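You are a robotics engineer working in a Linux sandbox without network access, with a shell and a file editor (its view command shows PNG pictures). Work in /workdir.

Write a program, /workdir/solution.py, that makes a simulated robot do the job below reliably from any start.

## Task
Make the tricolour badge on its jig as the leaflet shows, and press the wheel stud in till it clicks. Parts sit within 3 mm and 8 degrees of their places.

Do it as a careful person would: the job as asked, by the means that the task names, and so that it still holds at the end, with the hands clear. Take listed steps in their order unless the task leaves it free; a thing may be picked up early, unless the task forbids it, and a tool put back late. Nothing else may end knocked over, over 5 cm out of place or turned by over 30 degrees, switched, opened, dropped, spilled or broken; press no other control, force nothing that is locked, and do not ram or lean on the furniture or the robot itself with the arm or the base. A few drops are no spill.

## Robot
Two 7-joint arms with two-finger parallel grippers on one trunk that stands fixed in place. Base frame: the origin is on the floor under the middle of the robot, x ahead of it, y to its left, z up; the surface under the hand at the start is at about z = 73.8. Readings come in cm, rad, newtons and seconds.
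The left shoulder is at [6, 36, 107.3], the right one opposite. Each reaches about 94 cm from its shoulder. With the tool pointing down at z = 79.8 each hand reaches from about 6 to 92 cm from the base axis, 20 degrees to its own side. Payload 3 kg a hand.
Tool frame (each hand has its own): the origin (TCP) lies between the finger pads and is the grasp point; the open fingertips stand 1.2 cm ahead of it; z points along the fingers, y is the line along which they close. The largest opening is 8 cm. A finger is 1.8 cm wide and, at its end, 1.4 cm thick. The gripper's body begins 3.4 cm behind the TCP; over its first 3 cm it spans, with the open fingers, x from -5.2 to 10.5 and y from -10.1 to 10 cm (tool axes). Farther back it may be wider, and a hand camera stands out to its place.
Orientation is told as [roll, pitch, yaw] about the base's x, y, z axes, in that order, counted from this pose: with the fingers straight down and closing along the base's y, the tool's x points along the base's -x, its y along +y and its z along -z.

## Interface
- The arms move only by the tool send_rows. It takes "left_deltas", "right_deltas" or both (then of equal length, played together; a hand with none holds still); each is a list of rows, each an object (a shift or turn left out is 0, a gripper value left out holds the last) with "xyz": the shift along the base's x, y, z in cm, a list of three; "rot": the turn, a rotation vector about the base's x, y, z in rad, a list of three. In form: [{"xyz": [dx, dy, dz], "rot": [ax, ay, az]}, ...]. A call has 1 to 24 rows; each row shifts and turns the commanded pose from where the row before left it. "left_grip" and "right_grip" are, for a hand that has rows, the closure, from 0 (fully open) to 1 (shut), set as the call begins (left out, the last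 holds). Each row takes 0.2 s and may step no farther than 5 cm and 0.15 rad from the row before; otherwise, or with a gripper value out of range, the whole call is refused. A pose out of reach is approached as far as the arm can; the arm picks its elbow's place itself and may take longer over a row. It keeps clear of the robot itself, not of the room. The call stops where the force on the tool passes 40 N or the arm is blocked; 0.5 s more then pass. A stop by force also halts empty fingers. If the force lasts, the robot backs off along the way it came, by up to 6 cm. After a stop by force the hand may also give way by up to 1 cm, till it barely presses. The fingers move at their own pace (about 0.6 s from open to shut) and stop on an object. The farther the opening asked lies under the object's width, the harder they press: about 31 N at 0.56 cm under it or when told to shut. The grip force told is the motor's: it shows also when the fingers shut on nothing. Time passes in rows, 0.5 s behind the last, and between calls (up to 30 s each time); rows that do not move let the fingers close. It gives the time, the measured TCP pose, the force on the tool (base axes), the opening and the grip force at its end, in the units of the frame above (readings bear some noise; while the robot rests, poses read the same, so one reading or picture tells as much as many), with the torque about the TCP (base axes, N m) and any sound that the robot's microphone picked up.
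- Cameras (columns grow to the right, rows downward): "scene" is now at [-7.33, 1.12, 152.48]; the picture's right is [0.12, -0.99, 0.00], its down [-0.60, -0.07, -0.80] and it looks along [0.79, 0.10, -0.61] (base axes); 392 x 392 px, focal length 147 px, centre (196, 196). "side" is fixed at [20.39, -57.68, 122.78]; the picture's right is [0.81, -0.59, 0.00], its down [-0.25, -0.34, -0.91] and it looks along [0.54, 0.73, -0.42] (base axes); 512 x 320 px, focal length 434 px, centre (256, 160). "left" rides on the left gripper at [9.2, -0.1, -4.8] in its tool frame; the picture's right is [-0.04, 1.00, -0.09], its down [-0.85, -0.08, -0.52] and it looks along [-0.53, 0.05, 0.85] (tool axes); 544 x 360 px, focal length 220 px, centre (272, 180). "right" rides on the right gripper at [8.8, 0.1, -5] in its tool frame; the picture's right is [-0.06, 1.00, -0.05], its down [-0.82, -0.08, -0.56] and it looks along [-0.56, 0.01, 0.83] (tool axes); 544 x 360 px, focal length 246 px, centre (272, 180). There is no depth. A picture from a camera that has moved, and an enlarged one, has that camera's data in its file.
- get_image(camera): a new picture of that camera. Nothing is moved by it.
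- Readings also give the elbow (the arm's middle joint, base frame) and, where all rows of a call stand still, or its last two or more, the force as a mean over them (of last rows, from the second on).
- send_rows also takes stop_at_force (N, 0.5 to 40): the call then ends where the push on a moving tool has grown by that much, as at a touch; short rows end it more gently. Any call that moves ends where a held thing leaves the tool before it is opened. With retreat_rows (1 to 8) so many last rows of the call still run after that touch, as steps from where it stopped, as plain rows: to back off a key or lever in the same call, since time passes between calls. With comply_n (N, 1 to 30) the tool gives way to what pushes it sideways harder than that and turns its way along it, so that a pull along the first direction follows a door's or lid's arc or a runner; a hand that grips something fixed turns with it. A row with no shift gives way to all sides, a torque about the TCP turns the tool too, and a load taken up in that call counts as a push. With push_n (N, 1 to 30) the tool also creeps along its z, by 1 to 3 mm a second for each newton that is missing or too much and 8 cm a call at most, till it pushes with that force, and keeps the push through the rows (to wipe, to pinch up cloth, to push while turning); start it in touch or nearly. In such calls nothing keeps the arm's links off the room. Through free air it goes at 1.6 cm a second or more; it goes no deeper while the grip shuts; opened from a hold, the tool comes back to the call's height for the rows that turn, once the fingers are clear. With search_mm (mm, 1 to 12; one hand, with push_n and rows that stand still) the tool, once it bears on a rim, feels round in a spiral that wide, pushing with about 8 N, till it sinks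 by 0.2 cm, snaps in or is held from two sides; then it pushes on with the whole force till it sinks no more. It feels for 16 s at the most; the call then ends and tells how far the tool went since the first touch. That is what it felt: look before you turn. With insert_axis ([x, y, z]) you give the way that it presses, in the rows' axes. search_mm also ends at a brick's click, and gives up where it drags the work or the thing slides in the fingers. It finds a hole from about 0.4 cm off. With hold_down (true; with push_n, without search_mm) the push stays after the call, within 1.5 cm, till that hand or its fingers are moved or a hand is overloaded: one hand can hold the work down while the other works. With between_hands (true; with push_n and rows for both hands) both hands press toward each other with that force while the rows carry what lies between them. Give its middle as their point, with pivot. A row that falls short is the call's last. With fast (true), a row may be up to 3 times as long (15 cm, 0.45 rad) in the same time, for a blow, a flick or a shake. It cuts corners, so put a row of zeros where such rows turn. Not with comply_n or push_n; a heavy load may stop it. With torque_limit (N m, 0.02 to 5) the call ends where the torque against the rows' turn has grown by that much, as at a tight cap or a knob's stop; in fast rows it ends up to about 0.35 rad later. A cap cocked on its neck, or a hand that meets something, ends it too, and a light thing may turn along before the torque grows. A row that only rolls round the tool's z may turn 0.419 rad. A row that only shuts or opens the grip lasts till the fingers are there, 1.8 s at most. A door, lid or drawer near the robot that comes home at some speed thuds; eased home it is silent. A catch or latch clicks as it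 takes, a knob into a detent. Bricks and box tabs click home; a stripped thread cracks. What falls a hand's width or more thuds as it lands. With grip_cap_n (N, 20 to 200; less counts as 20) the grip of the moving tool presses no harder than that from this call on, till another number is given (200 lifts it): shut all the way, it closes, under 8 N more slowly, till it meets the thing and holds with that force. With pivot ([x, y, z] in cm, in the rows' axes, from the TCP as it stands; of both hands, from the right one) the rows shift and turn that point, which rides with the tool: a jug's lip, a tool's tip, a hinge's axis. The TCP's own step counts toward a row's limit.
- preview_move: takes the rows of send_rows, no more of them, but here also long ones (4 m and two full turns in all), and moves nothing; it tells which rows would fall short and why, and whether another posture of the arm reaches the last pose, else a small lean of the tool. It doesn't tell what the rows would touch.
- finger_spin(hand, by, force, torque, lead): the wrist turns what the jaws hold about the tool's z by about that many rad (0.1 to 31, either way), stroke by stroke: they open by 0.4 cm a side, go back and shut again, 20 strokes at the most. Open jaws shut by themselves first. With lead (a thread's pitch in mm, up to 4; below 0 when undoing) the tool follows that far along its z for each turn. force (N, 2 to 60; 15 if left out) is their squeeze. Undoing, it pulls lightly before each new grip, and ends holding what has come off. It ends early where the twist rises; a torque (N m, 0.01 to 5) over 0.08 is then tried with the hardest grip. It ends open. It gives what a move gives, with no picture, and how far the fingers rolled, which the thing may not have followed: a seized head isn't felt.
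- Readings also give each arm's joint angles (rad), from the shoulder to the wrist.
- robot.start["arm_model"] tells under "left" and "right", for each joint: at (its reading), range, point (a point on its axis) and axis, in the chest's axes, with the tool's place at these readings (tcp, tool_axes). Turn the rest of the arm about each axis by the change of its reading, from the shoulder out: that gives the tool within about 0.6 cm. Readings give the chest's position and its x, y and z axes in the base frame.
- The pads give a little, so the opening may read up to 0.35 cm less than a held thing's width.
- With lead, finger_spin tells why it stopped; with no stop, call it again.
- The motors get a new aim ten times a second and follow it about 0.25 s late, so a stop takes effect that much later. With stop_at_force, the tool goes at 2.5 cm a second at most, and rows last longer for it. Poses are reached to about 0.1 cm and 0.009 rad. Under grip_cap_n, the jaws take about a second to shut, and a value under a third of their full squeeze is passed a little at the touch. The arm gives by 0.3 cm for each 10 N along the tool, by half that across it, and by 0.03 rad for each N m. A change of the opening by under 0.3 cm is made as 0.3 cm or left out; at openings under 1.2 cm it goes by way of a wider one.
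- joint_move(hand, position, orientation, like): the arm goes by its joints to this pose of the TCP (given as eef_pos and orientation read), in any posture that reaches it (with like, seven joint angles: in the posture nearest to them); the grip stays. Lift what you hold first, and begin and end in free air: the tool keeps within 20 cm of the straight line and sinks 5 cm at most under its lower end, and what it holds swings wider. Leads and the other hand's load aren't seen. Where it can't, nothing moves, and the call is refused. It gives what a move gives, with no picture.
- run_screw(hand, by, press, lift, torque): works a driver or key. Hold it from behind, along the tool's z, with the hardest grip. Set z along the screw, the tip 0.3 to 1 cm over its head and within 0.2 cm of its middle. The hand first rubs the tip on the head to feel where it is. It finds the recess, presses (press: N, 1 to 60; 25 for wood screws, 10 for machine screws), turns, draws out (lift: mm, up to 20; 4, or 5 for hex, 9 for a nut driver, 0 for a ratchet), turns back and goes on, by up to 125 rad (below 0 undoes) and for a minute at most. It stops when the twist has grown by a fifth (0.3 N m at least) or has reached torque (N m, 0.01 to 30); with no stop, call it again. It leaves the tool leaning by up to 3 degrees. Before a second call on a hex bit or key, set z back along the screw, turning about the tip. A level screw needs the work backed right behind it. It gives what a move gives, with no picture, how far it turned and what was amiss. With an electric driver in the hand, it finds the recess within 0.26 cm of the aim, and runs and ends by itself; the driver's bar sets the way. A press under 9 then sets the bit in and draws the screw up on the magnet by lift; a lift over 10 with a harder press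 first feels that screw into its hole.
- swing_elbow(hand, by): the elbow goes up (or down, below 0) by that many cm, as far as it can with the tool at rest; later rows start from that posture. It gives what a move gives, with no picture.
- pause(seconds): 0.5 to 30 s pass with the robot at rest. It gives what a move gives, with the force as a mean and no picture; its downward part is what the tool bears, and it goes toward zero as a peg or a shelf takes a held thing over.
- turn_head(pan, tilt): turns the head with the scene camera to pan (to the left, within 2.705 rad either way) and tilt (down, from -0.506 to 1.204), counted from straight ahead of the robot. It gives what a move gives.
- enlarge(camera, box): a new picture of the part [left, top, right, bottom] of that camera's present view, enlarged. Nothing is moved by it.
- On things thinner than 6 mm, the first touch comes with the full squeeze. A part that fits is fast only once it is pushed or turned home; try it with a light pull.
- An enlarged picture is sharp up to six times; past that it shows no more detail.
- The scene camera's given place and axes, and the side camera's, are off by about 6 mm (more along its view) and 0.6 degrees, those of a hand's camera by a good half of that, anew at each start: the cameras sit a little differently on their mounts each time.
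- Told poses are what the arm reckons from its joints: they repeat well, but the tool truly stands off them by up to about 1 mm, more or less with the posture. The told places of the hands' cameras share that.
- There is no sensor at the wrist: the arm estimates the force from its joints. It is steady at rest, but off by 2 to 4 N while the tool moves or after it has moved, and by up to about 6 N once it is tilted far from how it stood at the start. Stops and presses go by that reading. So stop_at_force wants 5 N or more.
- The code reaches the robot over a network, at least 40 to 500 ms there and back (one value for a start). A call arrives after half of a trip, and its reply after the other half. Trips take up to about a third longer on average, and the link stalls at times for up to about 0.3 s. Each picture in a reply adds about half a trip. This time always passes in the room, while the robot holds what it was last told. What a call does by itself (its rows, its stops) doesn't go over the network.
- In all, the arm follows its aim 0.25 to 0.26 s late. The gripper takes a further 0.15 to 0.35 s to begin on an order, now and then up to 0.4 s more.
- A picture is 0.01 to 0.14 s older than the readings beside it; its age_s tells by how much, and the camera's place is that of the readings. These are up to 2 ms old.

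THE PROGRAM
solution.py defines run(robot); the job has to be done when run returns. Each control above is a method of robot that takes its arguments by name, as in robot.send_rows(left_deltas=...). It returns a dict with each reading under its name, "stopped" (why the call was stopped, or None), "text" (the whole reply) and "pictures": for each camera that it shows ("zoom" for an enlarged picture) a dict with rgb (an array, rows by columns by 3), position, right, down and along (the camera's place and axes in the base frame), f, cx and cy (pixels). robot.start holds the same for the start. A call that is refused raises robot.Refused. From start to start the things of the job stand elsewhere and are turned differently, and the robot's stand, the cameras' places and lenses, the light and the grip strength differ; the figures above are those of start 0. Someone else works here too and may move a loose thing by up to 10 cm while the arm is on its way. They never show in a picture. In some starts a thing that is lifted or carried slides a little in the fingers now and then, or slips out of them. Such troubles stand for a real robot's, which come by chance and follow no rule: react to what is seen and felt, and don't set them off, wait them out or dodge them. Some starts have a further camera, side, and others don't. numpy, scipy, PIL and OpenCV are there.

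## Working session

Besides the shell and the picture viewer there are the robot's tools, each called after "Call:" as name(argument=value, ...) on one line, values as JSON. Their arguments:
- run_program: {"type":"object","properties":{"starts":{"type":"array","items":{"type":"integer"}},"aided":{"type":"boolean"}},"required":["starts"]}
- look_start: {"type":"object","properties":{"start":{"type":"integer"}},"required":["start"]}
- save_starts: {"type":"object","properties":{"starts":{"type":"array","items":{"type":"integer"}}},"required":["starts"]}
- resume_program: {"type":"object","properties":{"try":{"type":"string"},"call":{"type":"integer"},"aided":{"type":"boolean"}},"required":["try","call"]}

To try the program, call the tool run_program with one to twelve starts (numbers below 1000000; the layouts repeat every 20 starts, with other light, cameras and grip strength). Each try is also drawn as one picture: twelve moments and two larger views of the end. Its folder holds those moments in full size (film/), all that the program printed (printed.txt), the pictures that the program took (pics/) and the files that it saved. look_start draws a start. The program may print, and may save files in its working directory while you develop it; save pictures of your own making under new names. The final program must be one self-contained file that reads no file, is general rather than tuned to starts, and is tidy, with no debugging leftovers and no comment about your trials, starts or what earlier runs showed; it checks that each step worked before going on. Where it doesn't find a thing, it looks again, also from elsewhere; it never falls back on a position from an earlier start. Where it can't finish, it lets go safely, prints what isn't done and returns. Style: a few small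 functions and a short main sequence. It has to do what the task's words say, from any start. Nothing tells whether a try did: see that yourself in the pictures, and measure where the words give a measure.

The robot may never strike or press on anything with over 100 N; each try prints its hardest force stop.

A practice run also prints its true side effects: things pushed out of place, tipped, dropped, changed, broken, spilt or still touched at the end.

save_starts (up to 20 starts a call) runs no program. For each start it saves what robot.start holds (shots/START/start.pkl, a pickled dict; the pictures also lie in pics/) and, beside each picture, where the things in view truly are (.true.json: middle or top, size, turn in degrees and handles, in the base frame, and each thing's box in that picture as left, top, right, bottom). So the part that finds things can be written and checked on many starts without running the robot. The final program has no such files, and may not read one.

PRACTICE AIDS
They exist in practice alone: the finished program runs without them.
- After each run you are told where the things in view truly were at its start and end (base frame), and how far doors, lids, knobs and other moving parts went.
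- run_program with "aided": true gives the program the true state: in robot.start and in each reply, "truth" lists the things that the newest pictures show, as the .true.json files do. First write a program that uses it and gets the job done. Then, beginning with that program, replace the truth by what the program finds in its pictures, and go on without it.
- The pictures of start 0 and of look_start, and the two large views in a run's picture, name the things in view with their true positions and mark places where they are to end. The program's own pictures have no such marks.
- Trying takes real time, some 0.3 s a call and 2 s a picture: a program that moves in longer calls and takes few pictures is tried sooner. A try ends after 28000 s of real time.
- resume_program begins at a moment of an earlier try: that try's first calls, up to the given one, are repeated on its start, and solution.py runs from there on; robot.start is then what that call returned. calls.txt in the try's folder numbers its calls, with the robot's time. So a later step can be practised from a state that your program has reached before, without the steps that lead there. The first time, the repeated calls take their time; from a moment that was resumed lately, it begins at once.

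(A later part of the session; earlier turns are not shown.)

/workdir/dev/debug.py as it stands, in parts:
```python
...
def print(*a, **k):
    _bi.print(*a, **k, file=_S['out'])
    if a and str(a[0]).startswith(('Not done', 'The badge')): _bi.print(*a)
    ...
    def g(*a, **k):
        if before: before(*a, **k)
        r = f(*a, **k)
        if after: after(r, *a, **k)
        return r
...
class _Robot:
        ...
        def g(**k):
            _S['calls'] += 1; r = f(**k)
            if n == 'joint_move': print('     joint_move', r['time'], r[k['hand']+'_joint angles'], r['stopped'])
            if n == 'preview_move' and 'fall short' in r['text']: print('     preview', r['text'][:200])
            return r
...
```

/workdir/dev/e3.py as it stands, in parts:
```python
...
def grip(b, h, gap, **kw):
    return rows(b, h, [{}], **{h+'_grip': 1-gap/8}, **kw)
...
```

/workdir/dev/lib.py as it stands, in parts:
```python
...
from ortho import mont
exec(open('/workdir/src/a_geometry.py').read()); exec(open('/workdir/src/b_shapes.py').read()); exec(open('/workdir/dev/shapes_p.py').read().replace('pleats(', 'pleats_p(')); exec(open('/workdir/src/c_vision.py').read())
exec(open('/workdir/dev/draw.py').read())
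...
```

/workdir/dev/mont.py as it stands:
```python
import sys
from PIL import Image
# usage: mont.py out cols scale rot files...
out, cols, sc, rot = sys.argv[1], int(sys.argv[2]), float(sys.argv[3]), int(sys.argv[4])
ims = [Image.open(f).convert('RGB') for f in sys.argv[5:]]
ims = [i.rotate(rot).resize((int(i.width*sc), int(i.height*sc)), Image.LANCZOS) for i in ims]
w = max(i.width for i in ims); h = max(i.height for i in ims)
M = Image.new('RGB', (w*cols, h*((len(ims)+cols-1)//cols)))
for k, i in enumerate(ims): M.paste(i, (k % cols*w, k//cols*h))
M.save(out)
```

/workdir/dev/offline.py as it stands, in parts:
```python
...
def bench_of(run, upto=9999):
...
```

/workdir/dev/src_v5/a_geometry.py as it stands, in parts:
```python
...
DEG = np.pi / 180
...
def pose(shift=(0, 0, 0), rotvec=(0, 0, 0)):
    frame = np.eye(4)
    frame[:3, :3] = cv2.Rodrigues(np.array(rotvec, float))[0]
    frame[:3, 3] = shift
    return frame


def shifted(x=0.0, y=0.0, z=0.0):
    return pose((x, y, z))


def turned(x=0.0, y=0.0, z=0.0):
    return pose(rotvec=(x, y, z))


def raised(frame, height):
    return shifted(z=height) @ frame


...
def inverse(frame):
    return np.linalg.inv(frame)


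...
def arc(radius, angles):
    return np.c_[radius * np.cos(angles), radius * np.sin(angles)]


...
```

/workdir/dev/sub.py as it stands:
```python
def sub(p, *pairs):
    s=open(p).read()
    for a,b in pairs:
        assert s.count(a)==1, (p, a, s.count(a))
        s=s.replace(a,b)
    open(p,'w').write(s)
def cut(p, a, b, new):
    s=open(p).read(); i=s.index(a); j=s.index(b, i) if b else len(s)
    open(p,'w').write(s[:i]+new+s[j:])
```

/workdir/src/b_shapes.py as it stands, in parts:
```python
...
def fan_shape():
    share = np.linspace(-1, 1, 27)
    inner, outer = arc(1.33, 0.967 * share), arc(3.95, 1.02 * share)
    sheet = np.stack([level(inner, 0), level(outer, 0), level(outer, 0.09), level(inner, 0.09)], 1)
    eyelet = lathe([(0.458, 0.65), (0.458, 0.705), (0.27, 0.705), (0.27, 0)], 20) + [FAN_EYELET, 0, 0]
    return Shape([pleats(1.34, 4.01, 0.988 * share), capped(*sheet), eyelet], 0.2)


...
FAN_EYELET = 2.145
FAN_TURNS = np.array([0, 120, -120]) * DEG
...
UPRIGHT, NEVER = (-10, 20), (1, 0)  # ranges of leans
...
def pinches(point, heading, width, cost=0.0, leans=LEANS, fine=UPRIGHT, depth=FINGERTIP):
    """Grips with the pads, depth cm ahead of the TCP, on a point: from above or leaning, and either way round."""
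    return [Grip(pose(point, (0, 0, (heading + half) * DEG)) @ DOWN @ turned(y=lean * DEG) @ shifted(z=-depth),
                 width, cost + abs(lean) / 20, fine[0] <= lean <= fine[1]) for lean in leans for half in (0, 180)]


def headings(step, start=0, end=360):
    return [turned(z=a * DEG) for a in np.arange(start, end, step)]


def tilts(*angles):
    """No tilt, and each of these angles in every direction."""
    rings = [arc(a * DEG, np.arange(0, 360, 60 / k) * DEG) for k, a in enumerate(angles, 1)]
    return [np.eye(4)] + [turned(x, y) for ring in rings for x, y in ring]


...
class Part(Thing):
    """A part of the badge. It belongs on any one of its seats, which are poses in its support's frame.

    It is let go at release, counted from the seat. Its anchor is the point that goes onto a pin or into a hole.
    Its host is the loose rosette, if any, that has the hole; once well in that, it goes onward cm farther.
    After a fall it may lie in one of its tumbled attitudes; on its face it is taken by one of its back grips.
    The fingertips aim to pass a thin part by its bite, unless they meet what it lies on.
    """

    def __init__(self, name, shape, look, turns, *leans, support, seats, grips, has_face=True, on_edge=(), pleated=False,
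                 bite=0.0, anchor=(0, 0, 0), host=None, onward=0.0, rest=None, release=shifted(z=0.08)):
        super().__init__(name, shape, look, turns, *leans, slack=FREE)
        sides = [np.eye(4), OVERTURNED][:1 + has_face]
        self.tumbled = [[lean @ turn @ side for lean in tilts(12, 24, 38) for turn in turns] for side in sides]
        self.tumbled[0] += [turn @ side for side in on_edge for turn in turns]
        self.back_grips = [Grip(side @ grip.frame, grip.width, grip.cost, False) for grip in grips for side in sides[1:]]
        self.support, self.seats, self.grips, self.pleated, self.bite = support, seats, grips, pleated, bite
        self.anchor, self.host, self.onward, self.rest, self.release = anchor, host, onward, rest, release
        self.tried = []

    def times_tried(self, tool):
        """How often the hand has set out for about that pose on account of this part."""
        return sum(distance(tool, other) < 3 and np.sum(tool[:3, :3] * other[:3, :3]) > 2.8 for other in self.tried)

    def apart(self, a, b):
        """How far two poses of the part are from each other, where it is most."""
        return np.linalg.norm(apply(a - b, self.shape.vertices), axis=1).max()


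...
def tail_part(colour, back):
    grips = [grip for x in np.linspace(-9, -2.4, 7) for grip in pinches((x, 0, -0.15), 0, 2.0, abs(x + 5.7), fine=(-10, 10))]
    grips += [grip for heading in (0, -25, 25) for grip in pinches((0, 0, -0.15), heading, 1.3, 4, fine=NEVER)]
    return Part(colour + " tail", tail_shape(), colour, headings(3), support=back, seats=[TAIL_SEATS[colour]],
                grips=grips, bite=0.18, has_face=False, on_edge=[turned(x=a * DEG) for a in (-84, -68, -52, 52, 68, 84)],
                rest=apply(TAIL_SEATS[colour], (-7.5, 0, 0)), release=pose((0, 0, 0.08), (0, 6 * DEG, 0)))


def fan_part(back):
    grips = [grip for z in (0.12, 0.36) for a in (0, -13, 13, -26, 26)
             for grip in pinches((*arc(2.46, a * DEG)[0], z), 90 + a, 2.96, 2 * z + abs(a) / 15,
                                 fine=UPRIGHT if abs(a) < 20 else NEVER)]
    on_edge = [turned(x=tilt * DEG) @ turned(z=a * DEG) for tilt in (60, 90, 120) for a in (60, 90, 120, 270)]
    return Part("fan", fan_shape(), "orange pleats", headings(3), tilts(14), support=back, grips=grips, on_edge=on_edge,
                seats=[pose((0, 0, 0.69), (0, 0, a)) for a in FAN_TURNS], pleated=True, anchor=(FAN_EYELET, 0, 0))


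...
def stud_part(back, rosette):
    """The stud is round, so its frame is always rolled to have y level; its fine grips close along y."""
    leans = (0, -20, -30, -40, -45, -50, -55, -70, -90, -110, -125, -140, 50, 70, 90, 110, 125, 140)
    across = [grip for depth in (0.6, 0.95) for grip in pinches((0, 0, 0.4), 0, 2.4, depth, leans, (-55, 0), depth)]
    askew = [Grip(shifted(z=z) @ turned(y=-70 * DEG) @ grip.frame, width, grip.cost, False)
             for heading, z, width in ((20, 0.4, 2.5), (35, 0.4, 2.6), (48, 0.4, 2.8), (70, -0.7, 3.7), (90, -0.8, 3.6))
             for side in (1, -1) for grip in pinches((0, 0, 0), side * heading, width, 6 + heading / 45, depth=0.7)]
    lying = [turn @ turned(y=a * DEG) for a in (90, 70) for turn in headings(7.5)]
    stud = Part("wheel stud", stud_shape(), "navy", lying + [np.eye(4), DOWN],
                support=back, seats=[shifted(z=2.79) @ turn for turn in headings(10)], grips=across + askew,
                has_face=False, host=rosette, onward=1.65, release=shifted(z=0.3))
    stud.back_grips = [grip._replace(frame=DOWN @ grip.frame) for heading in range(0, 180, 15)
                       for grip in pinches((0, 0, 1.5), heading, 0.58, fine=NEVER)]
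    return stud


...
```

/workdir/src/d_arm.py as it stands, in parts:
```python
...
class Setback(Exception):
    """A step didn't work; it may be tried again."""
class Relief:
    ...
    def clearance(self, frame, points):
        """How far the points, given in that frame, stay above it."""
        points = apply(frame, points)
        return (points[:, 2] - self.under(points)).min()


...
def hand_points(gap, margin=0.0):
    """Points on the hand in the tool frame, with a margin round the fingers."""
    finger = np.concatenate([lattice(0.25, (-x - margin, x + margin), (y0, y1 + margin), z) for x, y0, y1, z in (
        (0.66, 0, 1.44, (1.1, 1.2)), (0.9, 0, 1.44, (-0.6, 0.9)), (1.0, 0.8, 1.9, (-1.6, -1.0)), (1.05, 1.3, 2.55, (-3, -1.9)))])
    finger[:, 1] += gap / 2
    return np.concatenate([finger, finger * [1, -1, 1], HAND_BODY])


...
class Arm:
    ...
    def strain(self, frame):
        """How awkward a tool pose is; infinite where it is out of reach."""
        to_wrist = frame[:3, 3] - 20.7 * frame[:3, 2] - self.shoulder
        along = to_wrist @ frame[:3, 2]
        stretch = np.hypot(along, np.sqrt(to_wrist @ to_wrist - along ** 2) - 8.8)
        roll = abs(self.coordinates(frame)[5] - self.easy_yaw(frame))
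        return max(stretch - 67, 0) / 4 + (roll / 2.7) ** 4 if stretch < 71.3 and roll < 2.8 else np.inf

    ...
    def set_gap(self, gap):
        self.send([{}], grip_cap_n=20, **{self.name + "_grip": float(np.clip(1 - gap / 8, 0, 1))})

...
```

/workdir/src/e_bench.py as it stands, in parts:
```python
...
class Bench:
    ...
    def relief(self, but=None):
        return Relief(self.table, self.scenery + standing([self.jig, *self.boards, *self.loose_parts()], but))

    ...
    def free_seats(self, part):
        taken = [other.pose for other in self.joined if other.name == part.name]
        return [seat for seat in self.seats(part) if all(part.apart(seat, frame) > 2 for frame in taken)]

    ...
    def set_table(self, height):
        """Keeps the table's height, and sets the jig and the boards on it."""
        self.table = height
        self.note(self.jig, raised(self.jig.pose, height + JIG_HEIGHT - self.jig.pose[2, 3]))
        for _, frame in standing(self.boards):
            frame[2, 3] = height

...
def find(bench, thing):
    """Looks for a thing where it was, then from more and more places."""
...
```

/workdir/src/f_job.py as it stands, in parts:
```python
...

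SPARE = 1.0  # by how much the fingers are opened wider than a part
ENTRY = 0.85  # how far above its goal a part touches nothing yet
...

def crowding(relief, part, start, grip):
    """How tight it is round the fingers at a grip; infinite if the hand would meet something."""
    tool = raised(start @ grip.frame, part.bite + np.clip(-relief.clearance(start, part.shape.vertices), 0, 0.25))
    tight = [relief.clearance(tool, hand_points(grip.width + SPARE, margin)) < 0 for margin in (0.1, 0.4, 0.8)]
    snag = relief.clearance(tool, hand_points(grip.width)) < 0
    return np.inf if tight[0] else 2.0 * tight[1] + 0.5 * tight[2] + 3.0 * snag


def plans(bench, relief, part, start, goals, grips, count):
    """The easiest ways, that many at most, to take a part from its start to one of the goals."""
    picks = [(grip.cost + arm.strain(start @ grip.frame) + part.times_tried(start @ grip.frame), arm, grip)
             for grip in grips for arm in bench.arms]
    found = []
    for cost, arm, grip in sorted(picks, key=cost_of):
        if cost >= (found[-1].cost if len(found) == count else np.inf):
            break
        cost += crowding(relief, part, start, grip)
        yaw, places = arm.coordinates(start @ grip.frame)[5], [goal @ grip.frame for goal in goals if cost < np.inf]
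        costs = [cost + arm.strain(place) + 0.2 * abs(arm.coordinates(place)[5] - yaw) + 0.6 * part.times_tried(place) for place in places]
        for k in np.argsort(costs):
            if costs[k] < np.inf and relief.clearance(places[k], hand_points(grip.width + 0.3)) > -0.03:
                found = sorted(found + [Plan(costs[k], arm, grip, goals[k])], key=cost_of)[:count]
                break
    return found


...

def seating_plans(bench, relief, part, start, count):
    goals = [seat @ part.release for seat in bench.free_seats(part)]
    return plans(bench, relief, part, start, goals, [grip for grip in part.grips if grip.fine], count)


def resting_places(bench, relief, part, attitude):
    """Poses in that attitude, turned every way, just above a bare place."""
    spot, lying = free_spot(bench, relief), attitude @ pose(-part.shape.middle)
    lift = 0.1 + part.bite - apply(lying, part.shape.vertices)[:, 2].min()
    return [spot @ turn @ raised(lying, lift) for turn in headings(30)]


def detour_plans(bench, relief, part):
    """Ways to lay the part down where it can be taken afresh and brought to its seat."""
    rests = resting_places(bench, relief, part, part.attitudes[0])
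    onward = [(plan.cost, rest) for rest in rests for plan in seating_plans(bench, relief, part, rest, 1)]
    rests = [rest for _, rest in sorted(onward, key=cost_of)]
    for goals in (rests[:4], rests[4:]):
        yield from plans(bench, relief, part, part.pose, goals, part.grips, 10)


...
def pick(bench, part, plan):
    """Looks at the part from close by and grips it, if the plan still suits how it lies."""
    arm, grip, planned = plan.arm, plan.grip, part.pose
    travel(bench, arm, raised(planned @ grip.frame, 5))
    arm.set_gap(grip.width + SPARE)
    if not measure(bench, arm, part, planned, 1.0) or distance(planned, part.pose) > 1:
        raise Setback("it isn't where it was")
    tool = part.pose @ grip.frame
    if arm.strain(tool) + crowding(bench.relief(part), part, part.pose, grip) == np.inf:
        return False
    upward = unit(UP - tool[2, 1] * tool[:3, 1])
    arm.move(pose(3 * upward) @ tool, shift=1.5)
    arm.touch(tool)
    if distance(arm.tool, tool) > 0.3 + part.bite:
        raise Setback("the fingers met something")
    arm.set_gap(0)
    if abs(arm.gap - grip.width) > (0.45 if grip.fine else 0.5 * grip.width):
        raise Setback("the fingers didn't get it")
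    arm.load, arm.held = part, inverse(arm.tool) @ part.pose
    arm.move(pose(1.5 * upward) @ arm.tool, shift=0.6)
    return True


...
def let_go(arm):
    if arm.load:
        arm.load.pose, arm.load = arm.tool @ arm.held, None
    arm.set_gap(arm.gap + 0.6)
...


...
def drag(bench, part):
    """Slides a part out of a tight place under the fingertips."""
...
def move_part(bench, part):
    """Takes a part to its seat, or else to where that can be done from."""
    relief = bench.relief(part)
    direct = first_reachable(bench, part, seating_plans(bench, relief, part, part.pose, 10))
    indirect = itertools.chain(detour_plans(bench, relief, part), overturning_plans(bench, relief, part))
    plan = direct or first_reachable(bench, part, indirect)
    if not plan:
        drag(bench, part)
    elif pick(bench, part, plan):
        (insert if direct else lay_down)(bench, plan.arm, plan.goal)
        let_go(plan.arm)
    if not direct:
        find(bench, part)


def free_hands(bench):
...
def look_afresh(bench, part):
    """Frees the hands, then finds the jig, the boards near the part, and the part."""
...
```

```bash
cd /workdir; cat > /tmp/e.py <<'EOF'
exec(open('dev/sub.py').read())
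sub('src/b_shapes.py',
 ("It is let go at release, counted from the seat. Its anchor is the point that goes onto a pin or into a hole.",
  "It is let go at the first of its releases, counted from the seat, that leaves room for the hand.\n    Its anchor is the point that goes onto a pin or into a hole."),
 ("rest=None, release=shifted(z=0.08)):", "rest=None, releases=(shifted(z=0.08),)):"),
 ("self.rest, self.release = anchor, host, onward, rest, release", "self.rest, self.releases = anchor, host, onward, rest, releases"),
 ("release=pose((0, 0, 0.08), (0, 6 * DEG, 0)))", "releases=[pose((0, 0, 0.08), (0, 6 * DEG, 0))])"),
 ("release=shifted(z=0.3))", "releases=[shifted(z=0.3)])"),
 ('''    return Part("fan", fan_shape(), "orange pleats", headings(3), tilts(14), support=back, grips=grips, on_edge=on_edge,
                seats=[pose((0, 0, 0.69), (0, 0, a)) for a in FAN_TURNS], pleated=True, anchor=(FAN_EYELET, 0, 0))''',
  '''    releases = [pose((0.8, 0, 0.08), (0, -a * DEG, 0)) @ shifted(-0.8) for a in (0, 4, 7, 10)]
    return Part("fan", fan_shape(), "orange pleats", headings(3), tilts(14), support=back, grips=grips, on_edge=on_edge,
                seats=[pose((0, 0, 0.69), (0, 0, a)) for a in FAN_TURNS], pleated=True, anchor=(FAN_EYELET, 0, 0),
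                releases=releases)'''))
cut('src/f_job.py', 'def seating_plans', 'def resting_places', '''def seating_plans(bench, relief, part, start, count):
    grips = [grip for grip in part.grips if grip.fine]
    for release in part.releases:
        yield from plans(bench, relief, part, start, [seat @ release for seat in bench.free_seats(part)], grips, count)


''')
sub('src/f_job.py',
 ('''for plan in seating_plans(bench, relief, part, rest, 1)]
''', '''for plan in itertools.islice(seating_plans(bench, relief, part, rest, 1), 1)]
    if not onward:
        raise Setback("no hand can get at its seat")
'''),
 ('''    if not plan:
        drag(bench, part)
    elif pick(bench, part, plan):
        (insert if direct else lay_down)(bench, plan.arm, plan.goal)
        let_go(plan.arm)
    if not direct:
        find(bench, part)
''', '''    if not plan:
        drag(bench, part)
        look_afresh(bench, part)
    elif pick(bench, part, plan):
        (insert if direct else lay_down)(bench, plan.arm, plan.goal)
        let_go(plan.arm)
        if not direct:
            find(bench, part)
'''))
EOF
python /tmp/e.py; ./build.sh dev; grep -n "\.release\b" dev/*.py src/*.py
cat > /tmp/t.py <<'EOF'
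exec(open('dev/offline.py').read())
np.set_printoptions(suppress=True, precision=2)
b, L = bench_of('025_start50', 100)
b.set_table(74.26)
fans=[p for p in b.parts if p.name=='fan']
part=fans[2]
s,f=b.scenery[0]; f[2,3]=74.26
d0=(inverse(f)@b.jig.pose)[0,3]; print(d0)
for d in (8.5,8,7.5,7,6.5,6):
    b.scenery=[(s,f@shifted(d0+d))]
    t=time.time(); p=next(seating_plans(b,b.relief(part),part,part.pose,10),None)
    print(d, p and (p.cost, p.grip.cost, np.arccos(p.goal[2,2])/DEG), time.time()-t)
B=b.boards[0]
for gap in (3,2,1,0.5):
  b.scenery=[(s,B.pose@shifted(10.75+gap))]
  out=[]
  for yaw in (0,15,30,60,150,165,180):
    part.pose=B.pose@shifted(6.4,4.8,1.8)@turned(z=yaw*DEG)@shifted(-FAN_EYELET); r=b.relief(part)
    out.append(round(min(g.cost+crowding(r,part,part.pose,g) for g in part.grips),1))
  print(gap,out)
EOF
python /tmp/t.py
```

```text
dev/t4.py:10:        out.append([min(a.strain(st @ p.release @ g.frame)+g.cost for g in p.grips for st in seats[::3] if 'stud' not in p.name or .6 < -g.frame[2, 2] < .72 and g.width < 3) for a in b.arms])
-8.467813423521562
8.5 (np.float64(1.6543969534366287), 1.5866666666666667, np.float64(0.28953289319753867)) 0.1257343292236328
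8 (np.float64(2.8052216947362547), 2.586666666666667, np.float64(0.28953289319753867)) 0.1180412769317627
7.5 (np.float64(2.8052216947362547), 2.586666666666667, np.float64(0.28953289319753867)) 0.11685729026794434
7 (np.float64(2.8004761087760928), 2.586666666666667, np.float64(3.735316684784732)) 0.19028186798095703
6.5 (np.float64(2.8004761087760928), 2.586666666666667, np.float64(3.735316684784732)) 0.19673371315002441
6 (np.float64(2.796944262473632), 2.586666666666667, np.float64(6.734547820747164)) 0.2596421241760254
3 [np.float64(2.0), np.float64(1.1), np.float64(0.2), np.float64(0.2), np.float64(0.2), np.float64(0.2), np.float64(0.2)]
2 [np.float64(3.0), np.float64(2.0), np.float64(1.1), np.float64(0.2), np.float64(0.7), np.float64(1.6), np.float64(3.0)]
1 [inf, np.float64(2.5), np.float64(1.6), np.float64(0.2), np.float64(1.6), np.float64(3.0), inf]
0.5 [inf, np.float64(3.0), np.float64(2.0), np.float64(0.2), np.float64(2.0), np.float64(3.3), inf]
```

```bash
cd /workdir; cat > /tmp/e.py <<'EOF'
exec(open('dev/sub.py').read())
sub('src/b_shapes.py',
 ("It is let go at the first of its releases, counted from the seat, that leaves room for the hand.",
  "It is let go at one of its releases, counted from the seat; the later ones leave more room for the hand."))
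cut('src/f_job.py', 'def seating_plans', 'def resting_places', '''def seating_plans(bench, relief, part, start, count):
    grips, seats = [grip for grip in part.grips if grip.fine], bench.free_seats(part)
    found = [plan._replace(cost=plan.cost + 0.7 * rank) for rank, release in enumerate(part.releases)
             for plan in plans(bench, relief, part, start, [seat @ release for seat in seats], grips, count)]
    return sorted(found, key=cost_of)[:count]


''')
sub('src/f_job.py', ('itertools.islice(seating_plans(bench, relief, part, rest, 1), 1)', 'seating_plans(bench, relief, part, rest, 1)'))
EOF
python /tmp/e.py; ./build.sh dev; python dev/brief.py 024_start58 | grep fan; grep -n "PLAN.*fan" runs/024_start58/log.txt | cut -c1-200
```

```text
[147] fan right c0.26 #66:0.68 i(.02,-.03,.15|0,-0|j.51) S(.02,.00|0,-1|j.45) OK jm
[175] fan left c0.75 #77:0.61 i(.05,-.03,.06|0,0|j.41) S(.07,.01|1,1|j.45) OK jm
[203] fan right c1.23 #88:0.63 [225]stop i(.15,.06,.67|0,0|j.44) [232]stop i(.30,.09,.72|1,0|j.43) [238]stop i(-.13,-.04,.72|1,0|j.4) [245]stop i(.08,.00,.71|3,0|j.44) i(.32,.19,.29|0,-0|j.46) S(.05,-.01|0,-1|j.42) OK S(.08,-.05|0,-1|j.45) OK S(.07,-.03|0,-2|j.44) OK
175:PLAN [147] fan right cost 0.26 grip [2.46 0.   1.32] w 2.96 c 0.24 pick [ 60.8  -13.    76.71   0.     0.     1.53] place [67.34  0.87 79.63  0.   -0.01  1.61] real 321
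210:PLAN [175] fan left cost 0.75 grip [2.46 0.   1.32] w 2.96 c 0.24 pick [ 53.96 -12.72  76.76   0.     0.     1.53] place [63.51 -1.29 79.3   0.    0.01 -0.49] real 385
245:PLAN [203] fan right cost 1.23 grip [2.46 0.   1.32] w 2.96 c 0.24 pick [ 67.62 -13.28  76.69   0.     0.     1.53] place [63.5   2.94 79.59 -0.   -0.01  3.71] real 471
```

Call:
run_program(starts=[50,56])

```text
start 50: the program ran to its end; ended at 765 s after 411 calls; force stops 0; side effects: none; picture: runs/026_start50/film.png
truly, at the start (base frame, cm): badge back middle [79.0, 28.3, 75.7], turned -103.0 degrees; badge tail middle [62.9, 20.6, 76.2], turned -82.0 degrees; badge tail middle [62.4, 29.6, 75.9], turned -65.0 degrees; badge tail middle [62.6, 25.6, 76.2], turned 110.0 degrees; pleated fan middle [61.8, -6.6, 76.4], turned -94.0 degrees; pleated fan middle [68.6, -7.0, 76.4], turned -94.0 degrees; pleated fan middle [75.3, -7.2, 76.4], turned -47.0 degrees; large rosette middle [58.2, -18.8, 75.8], turned 17.0 degrees; small rosette middle [66.9, -14.4, 75.8], turned 177.0 degrees; wheel stud middle [78.1, -20.7, 76.3], turned 32.0 degrees; rosette board middle [68.4, -11.8, 76.1], turned -94.0 degrees; tail board middle [67.0, 25.7, 75.1], turned -85.0 degrees; badge leaflet middle [91.3, -2.3, 87.5], turned -88.0 degrees; badge jig middle [68.1, 8.7, 76.4], turned -88.0 degrees; white t-shirt middle [75.4, -47.2, 78.1], its own corners (two of the hem, then the upper outer ends) [[75.1, -41.0, 74.8], [75.8, -47.3, 74.8], [66.1, -51.4, 74.7], [83.0, -42.0, 74.7]], the middle of its top edge [75.4, -56.2, 75.0], 19% lying open; laundry tray middle [74.8, -47.1, 77.0], turned -88.0 degrees
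truly, at the end (base frame, cm): badge back middle [72.7, 8.8, 78.1], turned -88.0 degrees; badge tail middle [65.7, 11.6, 78.1], turned -102.0 degrees; badge tail middle [65.2, 8.6, 78.1], turned -88.0 degrees; badge tail middle [65.9, 5.6, 78.1], turned 106.0 degrees; pleated fan middle [75.8, 9.0, 78.8], turned -87.0 degrees; pleated fan middle [72.3, 6.7, 78.8], turned 152.0 degrees; pleated fan middle [72.1, 10.9, 78.8], turned 33.0 degrees; large rosette middle [73.5, 8.8, 79.2], turned 16.0 degrees; small rosette middle [73.4, 8.9, 79.9], turned 173.0 degrees; wheel stud middle [73.4, 8.9, 79.7], turned -94.0 degrees; tail board middle [64.4, 25.6, 75.1], turned -87.0 degrees; white t-shirt middle [75.4, -47.2, 78.1], its own corners (two of the hem, then the upper outer ends) [[75.1, -41.0, 74.8], [75.8, -47.3, 74.8], [66.1, -51.4, 74.7], [83.0, -42.0, 74.7]], the middle of its top edge [75.4, -56.2, 75.0], 19% lying open; laundry tray middle [74.8, -47.1, 77.0], turned -88.0 degrees
The badge is made and its stud has clicked in.

start 56: the program ran to its end; ended at 524 s after 351 calls; force stops 0; side effects: none; picture: runs/026_start56/film.png
truly, at the start (base frame, cm): badge back middle [64.8, 25.7, 76.5], turned 153.0 degrees; badge tail middle [53.3, 21.2, 76.8], turned -107.0 degrees; badge tail middle [53.0, 17.0, 76.8], turned -88.0 degrees; badge tail middle [53.5, 26.1, 76.8], turned 82.0 degrees; pleated fan middle [52.8, -13.2, 77.0], turned -94.0 degrees; pleated fan middle [59.6, -13.6, 77.0], turned -96.0 degrees; pleated fan middle [66.4, -14.1, 77.0], turned -94.0 degrees; large rosette middle [53.0, -22.9, 76.9], turned -92.0 degrees; small rosette middle [60.6, -23.3, 76.9], turned -94.0 degrees; wheel stud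 middle [71.7, -21.5, 75.7], turned -94.0 degrees; tail board middle [57.7, 21.1, 75.8], turned -96.0 degrees; rosette board middle [59.5, -18.4, 76.7], turned -94.0 degrees; badge jig middle [62.7, 1.5, 77.0], turned -94.0 degrees; badge leaflet middle [85.8, 7.6, 88.1], turned -91.0 degrees; flag middle [66.7, 54.7, 76.7], its own corners [[64.1, 47.1, 75.3], [60.7, 56.6, 75.0], [61.0, 63.1, 75.0], [76.4, 51.7, 75.1]], 36% lying open; white t-shirt middle [67.4, -54.5, 78.8], its own corners (two of the hem, then the upper outer ends) [[67.2, -48.3, 75.4], [67.8, -54.6, 75.4], [58.2, -58.8, 75.4], [75.0, -49.4, 75.4]], the middle of its top edge [67.4, -63.6, 75.6], 19% lying open
truly, at the end (base frame, cm): badge back middle [67.2, 1.1, 78.7], turned -94.0 degrees; badge tail middle [60.6, 4.6, 78.8], turned -108.0 degrees; badge tail middle [59.7, 1.6, 78.8], turned -94.0 degrees; badge tail middle [60.2, -1.5, 78.8], turned -80.0 degrees; pleated fan middle [70.3, 0.9, 79.4], turned -95.0 degrees; pleated fan middle [66.8, 3.2, 79.4], turned 25.0 degrees; pleated fan middle [66.6, -0.9, 79.4], turned 146.0 degrees; large rosette middle [67.8, 1.1, 79.9], turned -94.0 degrees; small rosette middle [67.9, 1.0, 80.6], turned -94.0 degrees; wheel stud middle [67.9, 1.1, 80.3], turned -111.0 degrees; tail board middle [57.7, 21.1, 75.8], turned -96.0 degrees; white t-shirt middle [67.4, -54.5, 78.8], its own corners (two of the hem, then the upper outer ends) [[67.2, -48.3, 75.4], [67.8, -54.6, 75.4], [58.2, -58.8, 75.4], [75.0, -49.4, 75.4]], the middle of its top edge [67.4, -63.6, 75.6], 19% lying open; flag middle [66.7, 54.7, 76.7], its own corners [[64.1, 47.1, 75.3], [60.7, 56.6, 75.0], [61.0, 63.1, 75.0], [76.4, 51.7, 75.1]], 36% lying open; rosette board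 middle [59.4, -18.4, 76.7], turned -93.0 degrees; laundry tray middle [66.9, -54.5, 77.6], turned -88.0 degrees
The badge is made and its stud has clicked in.
```

```bash
cd /workdir; python dev/brief.py 026_start50 | cut -c1-200; grep -n "green tail" runs/026_start50/log.txt | cut -c1-170 | head -30
```

```text
== 026_start50
 cal0.39 cal0.4 #1:0.59
[42] back left c0.98 #18:0.56 #23:0.44 i(.04,.01,.10|1,0|j.62) #27:0.43 S(.03,-.03|0,-0|j.64) OK
PLAN none green tail
[68] green tail left c5.20 #29:0.59 !! the fingers didn't get it #30:0.5 #31:0.63 #32:0.49
[88] DRAG green tail c0 #33:0.52 #34:0.64 #35:0.54 #36:0.48
[110] DRAG green tail c0 #37:0.52 #38:0.64 #39:0.49
[133] green tail right c7.07 #40:0.57 i(.04,-.03,.07|6,-0|j.59) jm S(.06,.02|1,-0|j.52) OK
[163] white tail left c0.57 #51:0.63 i(.04,.06,.12|6,0|j.58) S(.11,.13|0,0|j.48) OK
[189] orange tail left c0.07 #62:0.6 i(.06,.06,.01|6,-0|j.46) S(.09,.02|0,1|j.45) OK S(.04,-.05|0,-0|j.41) OK S(.08,.13|0,1|j.46) OK
[223] fan left c1.90 #81:0.62 i(.11,.06,.10|0,1|j.45) S(.06,-.02|1,1|j.47) OK
[249] fan left c0.94 #92:0.61 i(-.02,-.06,.06|0,0|j.46) S(.04,-.00|1,0|j.56) OK
[275] fan left c1.76 #103:0.63 i(-.02,-.01,.30|7,-0|j.56) #112:0.41 S(.01,-.02|0,-0|j.46) OK S(.02,-.01|0,1|j.48) OK S(.05,-.02|0,-0|j.45) OK
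[309] large rosette left c0.44 #122:0.64 i(.03,.01,.13|0,-0|j.57) S(.09,.02|0,-0|j.52) OK
[335] small rosette left c0.98 #133:0.64 #134:0.4 #137:0.43 #140:0.4 i(-.09,-.01,.11|0,0|j.59h.47) #143:0.44 #146:0.4 S(.13,.03|0,-1|j.52h.51) OK
[364] wheel stud right c4.99 #149:0.57 S(.05,.17|0,0|j.51h.39) OK [407]F [-8.4, 6.2, 17.5]['heard: snap'] PRESS True
The badge is made and its stud has clicked in.
real 865 cpu 132
21:  #015 run/survey green tail: [0.27 0.62] [58.03 24.02 75.9 ] tilt 0.0 yaw -159.6 d [ 0.08 -0.51 -0.05]
63:PLAN none green tail
64:PLAN [68] green tail left cost 5.20 grip [0.   0.   1.05] w 1.3 c 4.00 pick [58.03 24.02 76.95  0.   -0.    0.79] place [50.41  4.08 75.58  0.   -0.   -1.66] real 100
66:  #029 move_part/pick green tail: [0.59] [58.15 24.02 75.97] tilt 0.0 yaw -159.8 d [0.12 0.01 0.07]
71:green tail: the fingers didn't get it
76:  #032 look_afresh/find green tail: [0.17 0.26 0.49] [57.79 23.96 76.25] tilt 89.6v yaw -135.4 d [ 0.19 -1.11  0.28]
77:PLAN none green tail
78:PLAN none green tail
79:PLAN [88] DRAG green tail cost 0
90:  #035 look_afresh/find green tail: [0.09 0.54] [67.77 21.64 74.92] tilt 3.0 yaw 6.8 d [11.64  1.26  0.2 ]
92:  #036 look_afresh/find green tail: [0.31 0.34 0.48] [59.23 22.7  74.71] tilt 13.2 yaw -133.4 d [ 0.81 -0.22 -1.39]
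93:PLAN none green tail
94:PLAN none green tail
95:PLAN [110] DRAG green tail cost 0
106:  #039 look_afresh/find green tail: [0.48 0.49] [56.74 21.82 75.04] tilt 0.0 yaw -133.1 d [1.42 0.73 0.84]
107:PLAN [133] green tail right cost 7.07 grip [-4.39  0.    1.03] w 2.0 c 1.60 pick [59.69 25.02 76.15  0.13 -0.12  3.96] place [66.23  5.77 79.55 -0.08  0.27  0.28] rea
109:  #040 move_part/pick green tail: [0.57] [56.96 21.71 75.08] tilt 0.0 yaw -133.3 d [ 0.26 -0.11 -0.04]
114:  #041 insert/check_hold green tail: [0.69] [70.36  6.93 80.55] tilt 6.3 yaw 16.1 d [ 0.05 -0.05  0.01]
117:  #043 line_up/check_hold green tail: [0.71] [70.49  6.74 79.23] tilt 5.8 yaw 15.7 d [-0.03 -0.   -0.02]
128:  #045 insert/check_hold green tail: [0.67] [70.48  6.78 78.09] tilt 5.8 yaw 15.7 d [0.01 0.03 0.01]
132:  #047 on_seat/sighting green tail: [0.71] [70.53  6.76 77.97] tilt 0.0 yaw 15.6 d [ 0.09 -0.05 -0.05]
137:  #049 on_seat/sighting green tail: [0.59] [70.4   6.99 78.  ] tilt 1.0 yaw 16.1 d [-0.07  0.21  0.05]
141:TRI green tail [ 0.06 -0.02  0.02] [-0.46 -0.32 -0.36]
142:SEAT green tail True [-0.  0.  0.] [-0.   -0.   -0.26]
213:  #073 on_seat/sighting green tail: [0.65] [70.44  7.02 77.93] tilt 0.0 yaw 16.3 d [ 0.05  0.02 -0.03]
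217:  #075 on_seat/sighting green tail: [0.58] [70.38  7.02 78.  ] tilt 0.0 yaw 16.5 d [-0.05 -0.01  0.05]
221:TRI green tail [-0.03 -0.02 -0.05] [ 0.12 -0.02 -0.09]
222:SEAT green tail True [0. 0. 0.] [ 0.    0.   -0.12]
```

```bash
cd /workdir/runs/026_start50; python ../../dev/mont.py /tmp/m.png 2 0.9 0 o029.jpg o032.jpg o040.jpg o051.jpg; python ../../dev/mont.py /tmp/m2.png 1 1.3 0 o077.jpg; sed -n 64,71p log.txt | cut -c1-200
```

```text
PLAN [68] green tail left cost 5.20 grip [0.   0.   1.05] w 1.3 c 4.00 pick [58.03 24.02 76.95  0.   -0.    0.79] place [50.41  4.08 75.58  0.   -0.   -1.66] real 100
     [70] t=115.0 left 1 rows {'grip_cap_n': 20, 'left_grip': 0.7125} -> [58.09 24.07 81.92] F [-0.5, 2.8, 2.8] gap 2.34  
  #029 move_part/pick green tail: [0.59] [58.15 24.02 75.97] tilt 0.0 yaw -159.8 d [0.12 0.01 0.07]
     [73] t=120.2 left 12 rows {'stop_at_force': 8} -> [58.14 24.05 77.76] F [-0.6, 3.5, 1.8] gap 2.34  
     feel error [ 0.01  0.01  0.04 -0.12  0.12 -0.08]
     touch [-0.5, 1.1, 1.4] [0.02 0.04 0.07]
     [77] t=127.6 left 1 rows {'grip_cap_n': 20, 'left_grip': 1.0} -> [58.16 24.04 77.12] F [-0.9, 2.1, 3.9] gap 0.29  
green tail: the fingers didn't get it
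```

View /tmp/m.png

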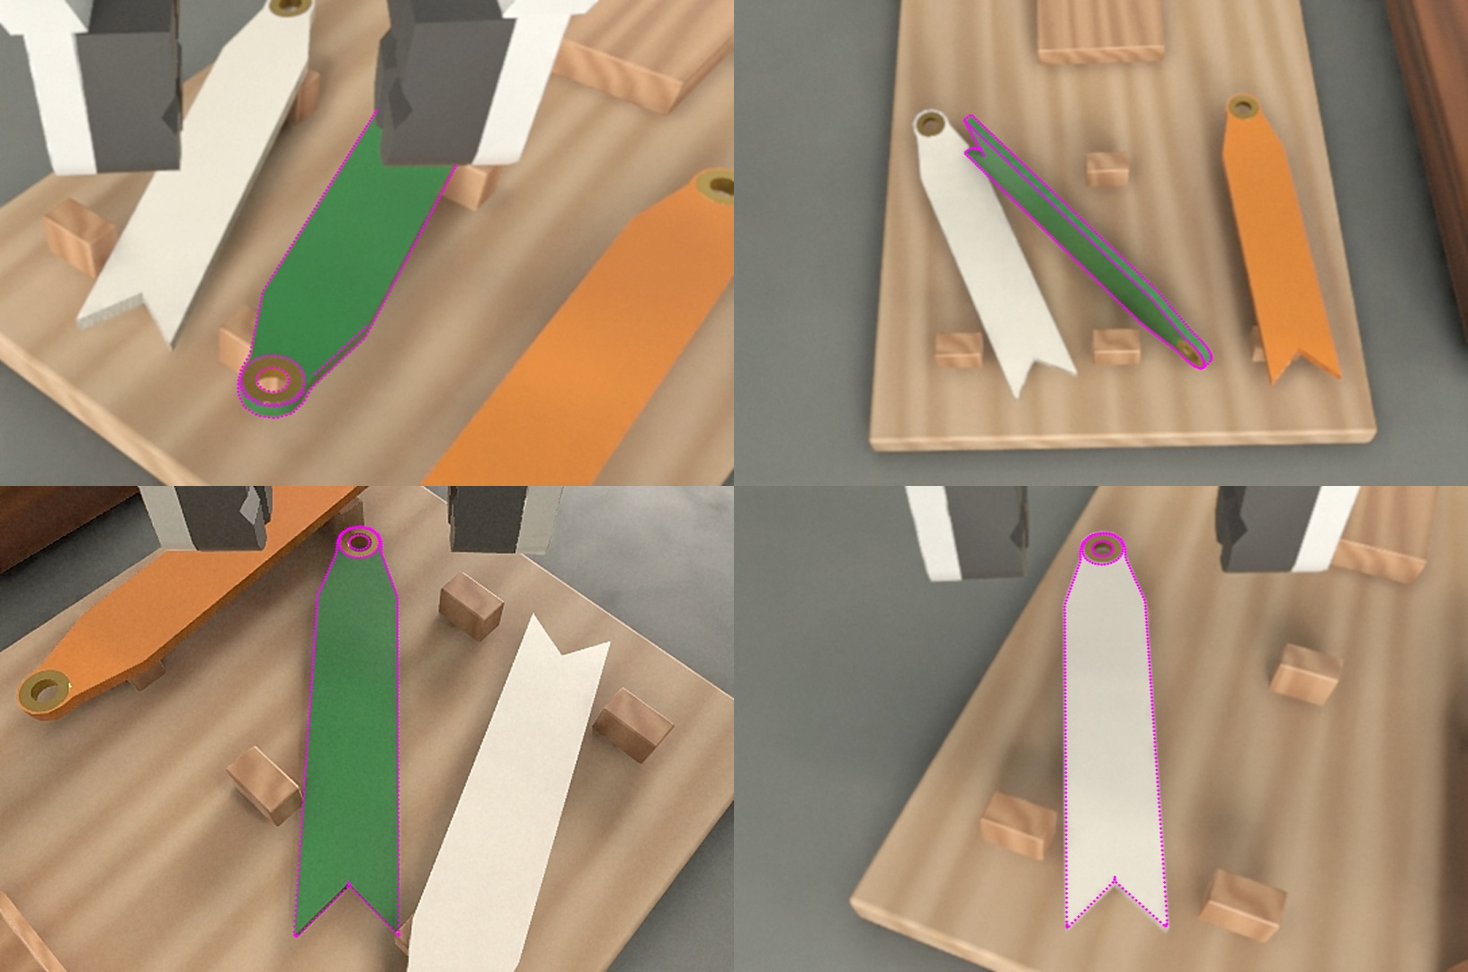

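```bash
cd /workdir; cat > /tmp/t.py <<'EOF'
exec(open('dev/offline.py').read())
np.set_printoptions(suppress=True, precision=2)
b, L = bench_of('026_start50', 29)
b.set_table(74.26)
part=b.parts[1]; r=b.relief(part)
for x in np.arange(-9.5,-1.4,0.5):
    row=[]
    for s in (1,-1):
        ys=np.arange(1,6,0.05)
        ok=[r.clearance(part.pose, np.array([(x+dx,s*y,-0.15+.18) for dx in np.linspace(-.75,.75,7)]))>0 for y in ys]
        row.append(round(ys[ok.index(False)]-1,2) if False in ok else 9)
    print(x,row)
EOF
python /tmp/t.py
```

```text
-9.5 [9, np.float64(1.8)]
-9.0 [9, np.float64(1.8)]
-8.5 [np.float64(0.0), np.float64(1.8)]
-8.0 [np.float64(0.0), np.float64(1.8)]
-7.5 [np.float64(0.0), np.float64(1.9)]
-7.0 [np.float64(0.0), np.float64(1.85)]
-6.5 [np.float64(0.0), np.float64(1.85)]
-6.0 [np.float64(3.85), np.float64(1.7)]
-5.5 [np.float64(3.85), np.float64(1.7)]
-5.0 [np.float64(4.55), np.float64(1.65)]
-4.5 [9, np.float64(1.6)]
-4.0 [9, np.float64(1.6)]
-3.5 [9, np.float64(1.55)]
-3.0 [9, np.float64(1.55)]
-2.5 [9, np.float64(1.45)]
-2.0 [9, np.float64(0.0)]
-1.5 [9, np.float64(0.0)]
```

```bash
cd /workdir; cat > /tmp/e.py <<'EOF'
exec(open('dev/sub.py').read())
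cut('src/f_job.py', 'def crowding', 'def plans', '''def crowding(relief, part, start, grip):
    """How tight it is round the fingers at a grip, infinite if the hand would meet something, and the spare to come with."""
    tool = raised(start @ grip.frame, part.bite + np.clip(-relief.clearance(start, part.shape.vertices), 0, 0.25))
    for cost, spare, margin in ((0, SPARE, 0.8), (0.5, SPARE, 0.4), (2, 0.6, 0.3), (3.5, 0.55, 0.12)):
        if relief.clearance(tool, hand_points(grip.width + spare, margin)) >= 0:
            snags = relief.clearance(tool, hand_points(grip.width)) < 0
            return cost + 3 * snags, spare
    return np.inf, SPARE


''')
sub('src/f_job.py',
 ('cost += crowding(relief, part, start, grip)', 'cost += crowding(relief, part, start, grip)[0]'),
 ('opened wider than a part', 'opened wider than a part, where there is room'),
 ('''    if arm.strain(tool) + crowding(bench.relief(part), part, part.pose, grip) == np.inf:
        return False
''', '''    tightness, spare = crowding(bench.relief(part), part, part.pose, grip)
    if arm.strain(tool) + tightness == np.inf:
        return False
    if spare < SPARE:
        arm.set_gap(grip.width + spare)
'''))
sub('src/b_shapes.py',
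 ('''    grips += [grip for heading in (0, -25, 25) for grip in pinches((0, 0, -0.15), heading, 1.3, 4, fine=NEVER)]''',
  '''    grips += [grip for a in (0, -25, 25)
              for grip in pinches((*arc(0.4, a * DEG)[0], -0.15), a, 1.2, 4 + abs(a) / 25, fine=NEVER)]'''))
EOF
python /tmp/e.py; ./build.sh dev
```

```text
(no output)
```

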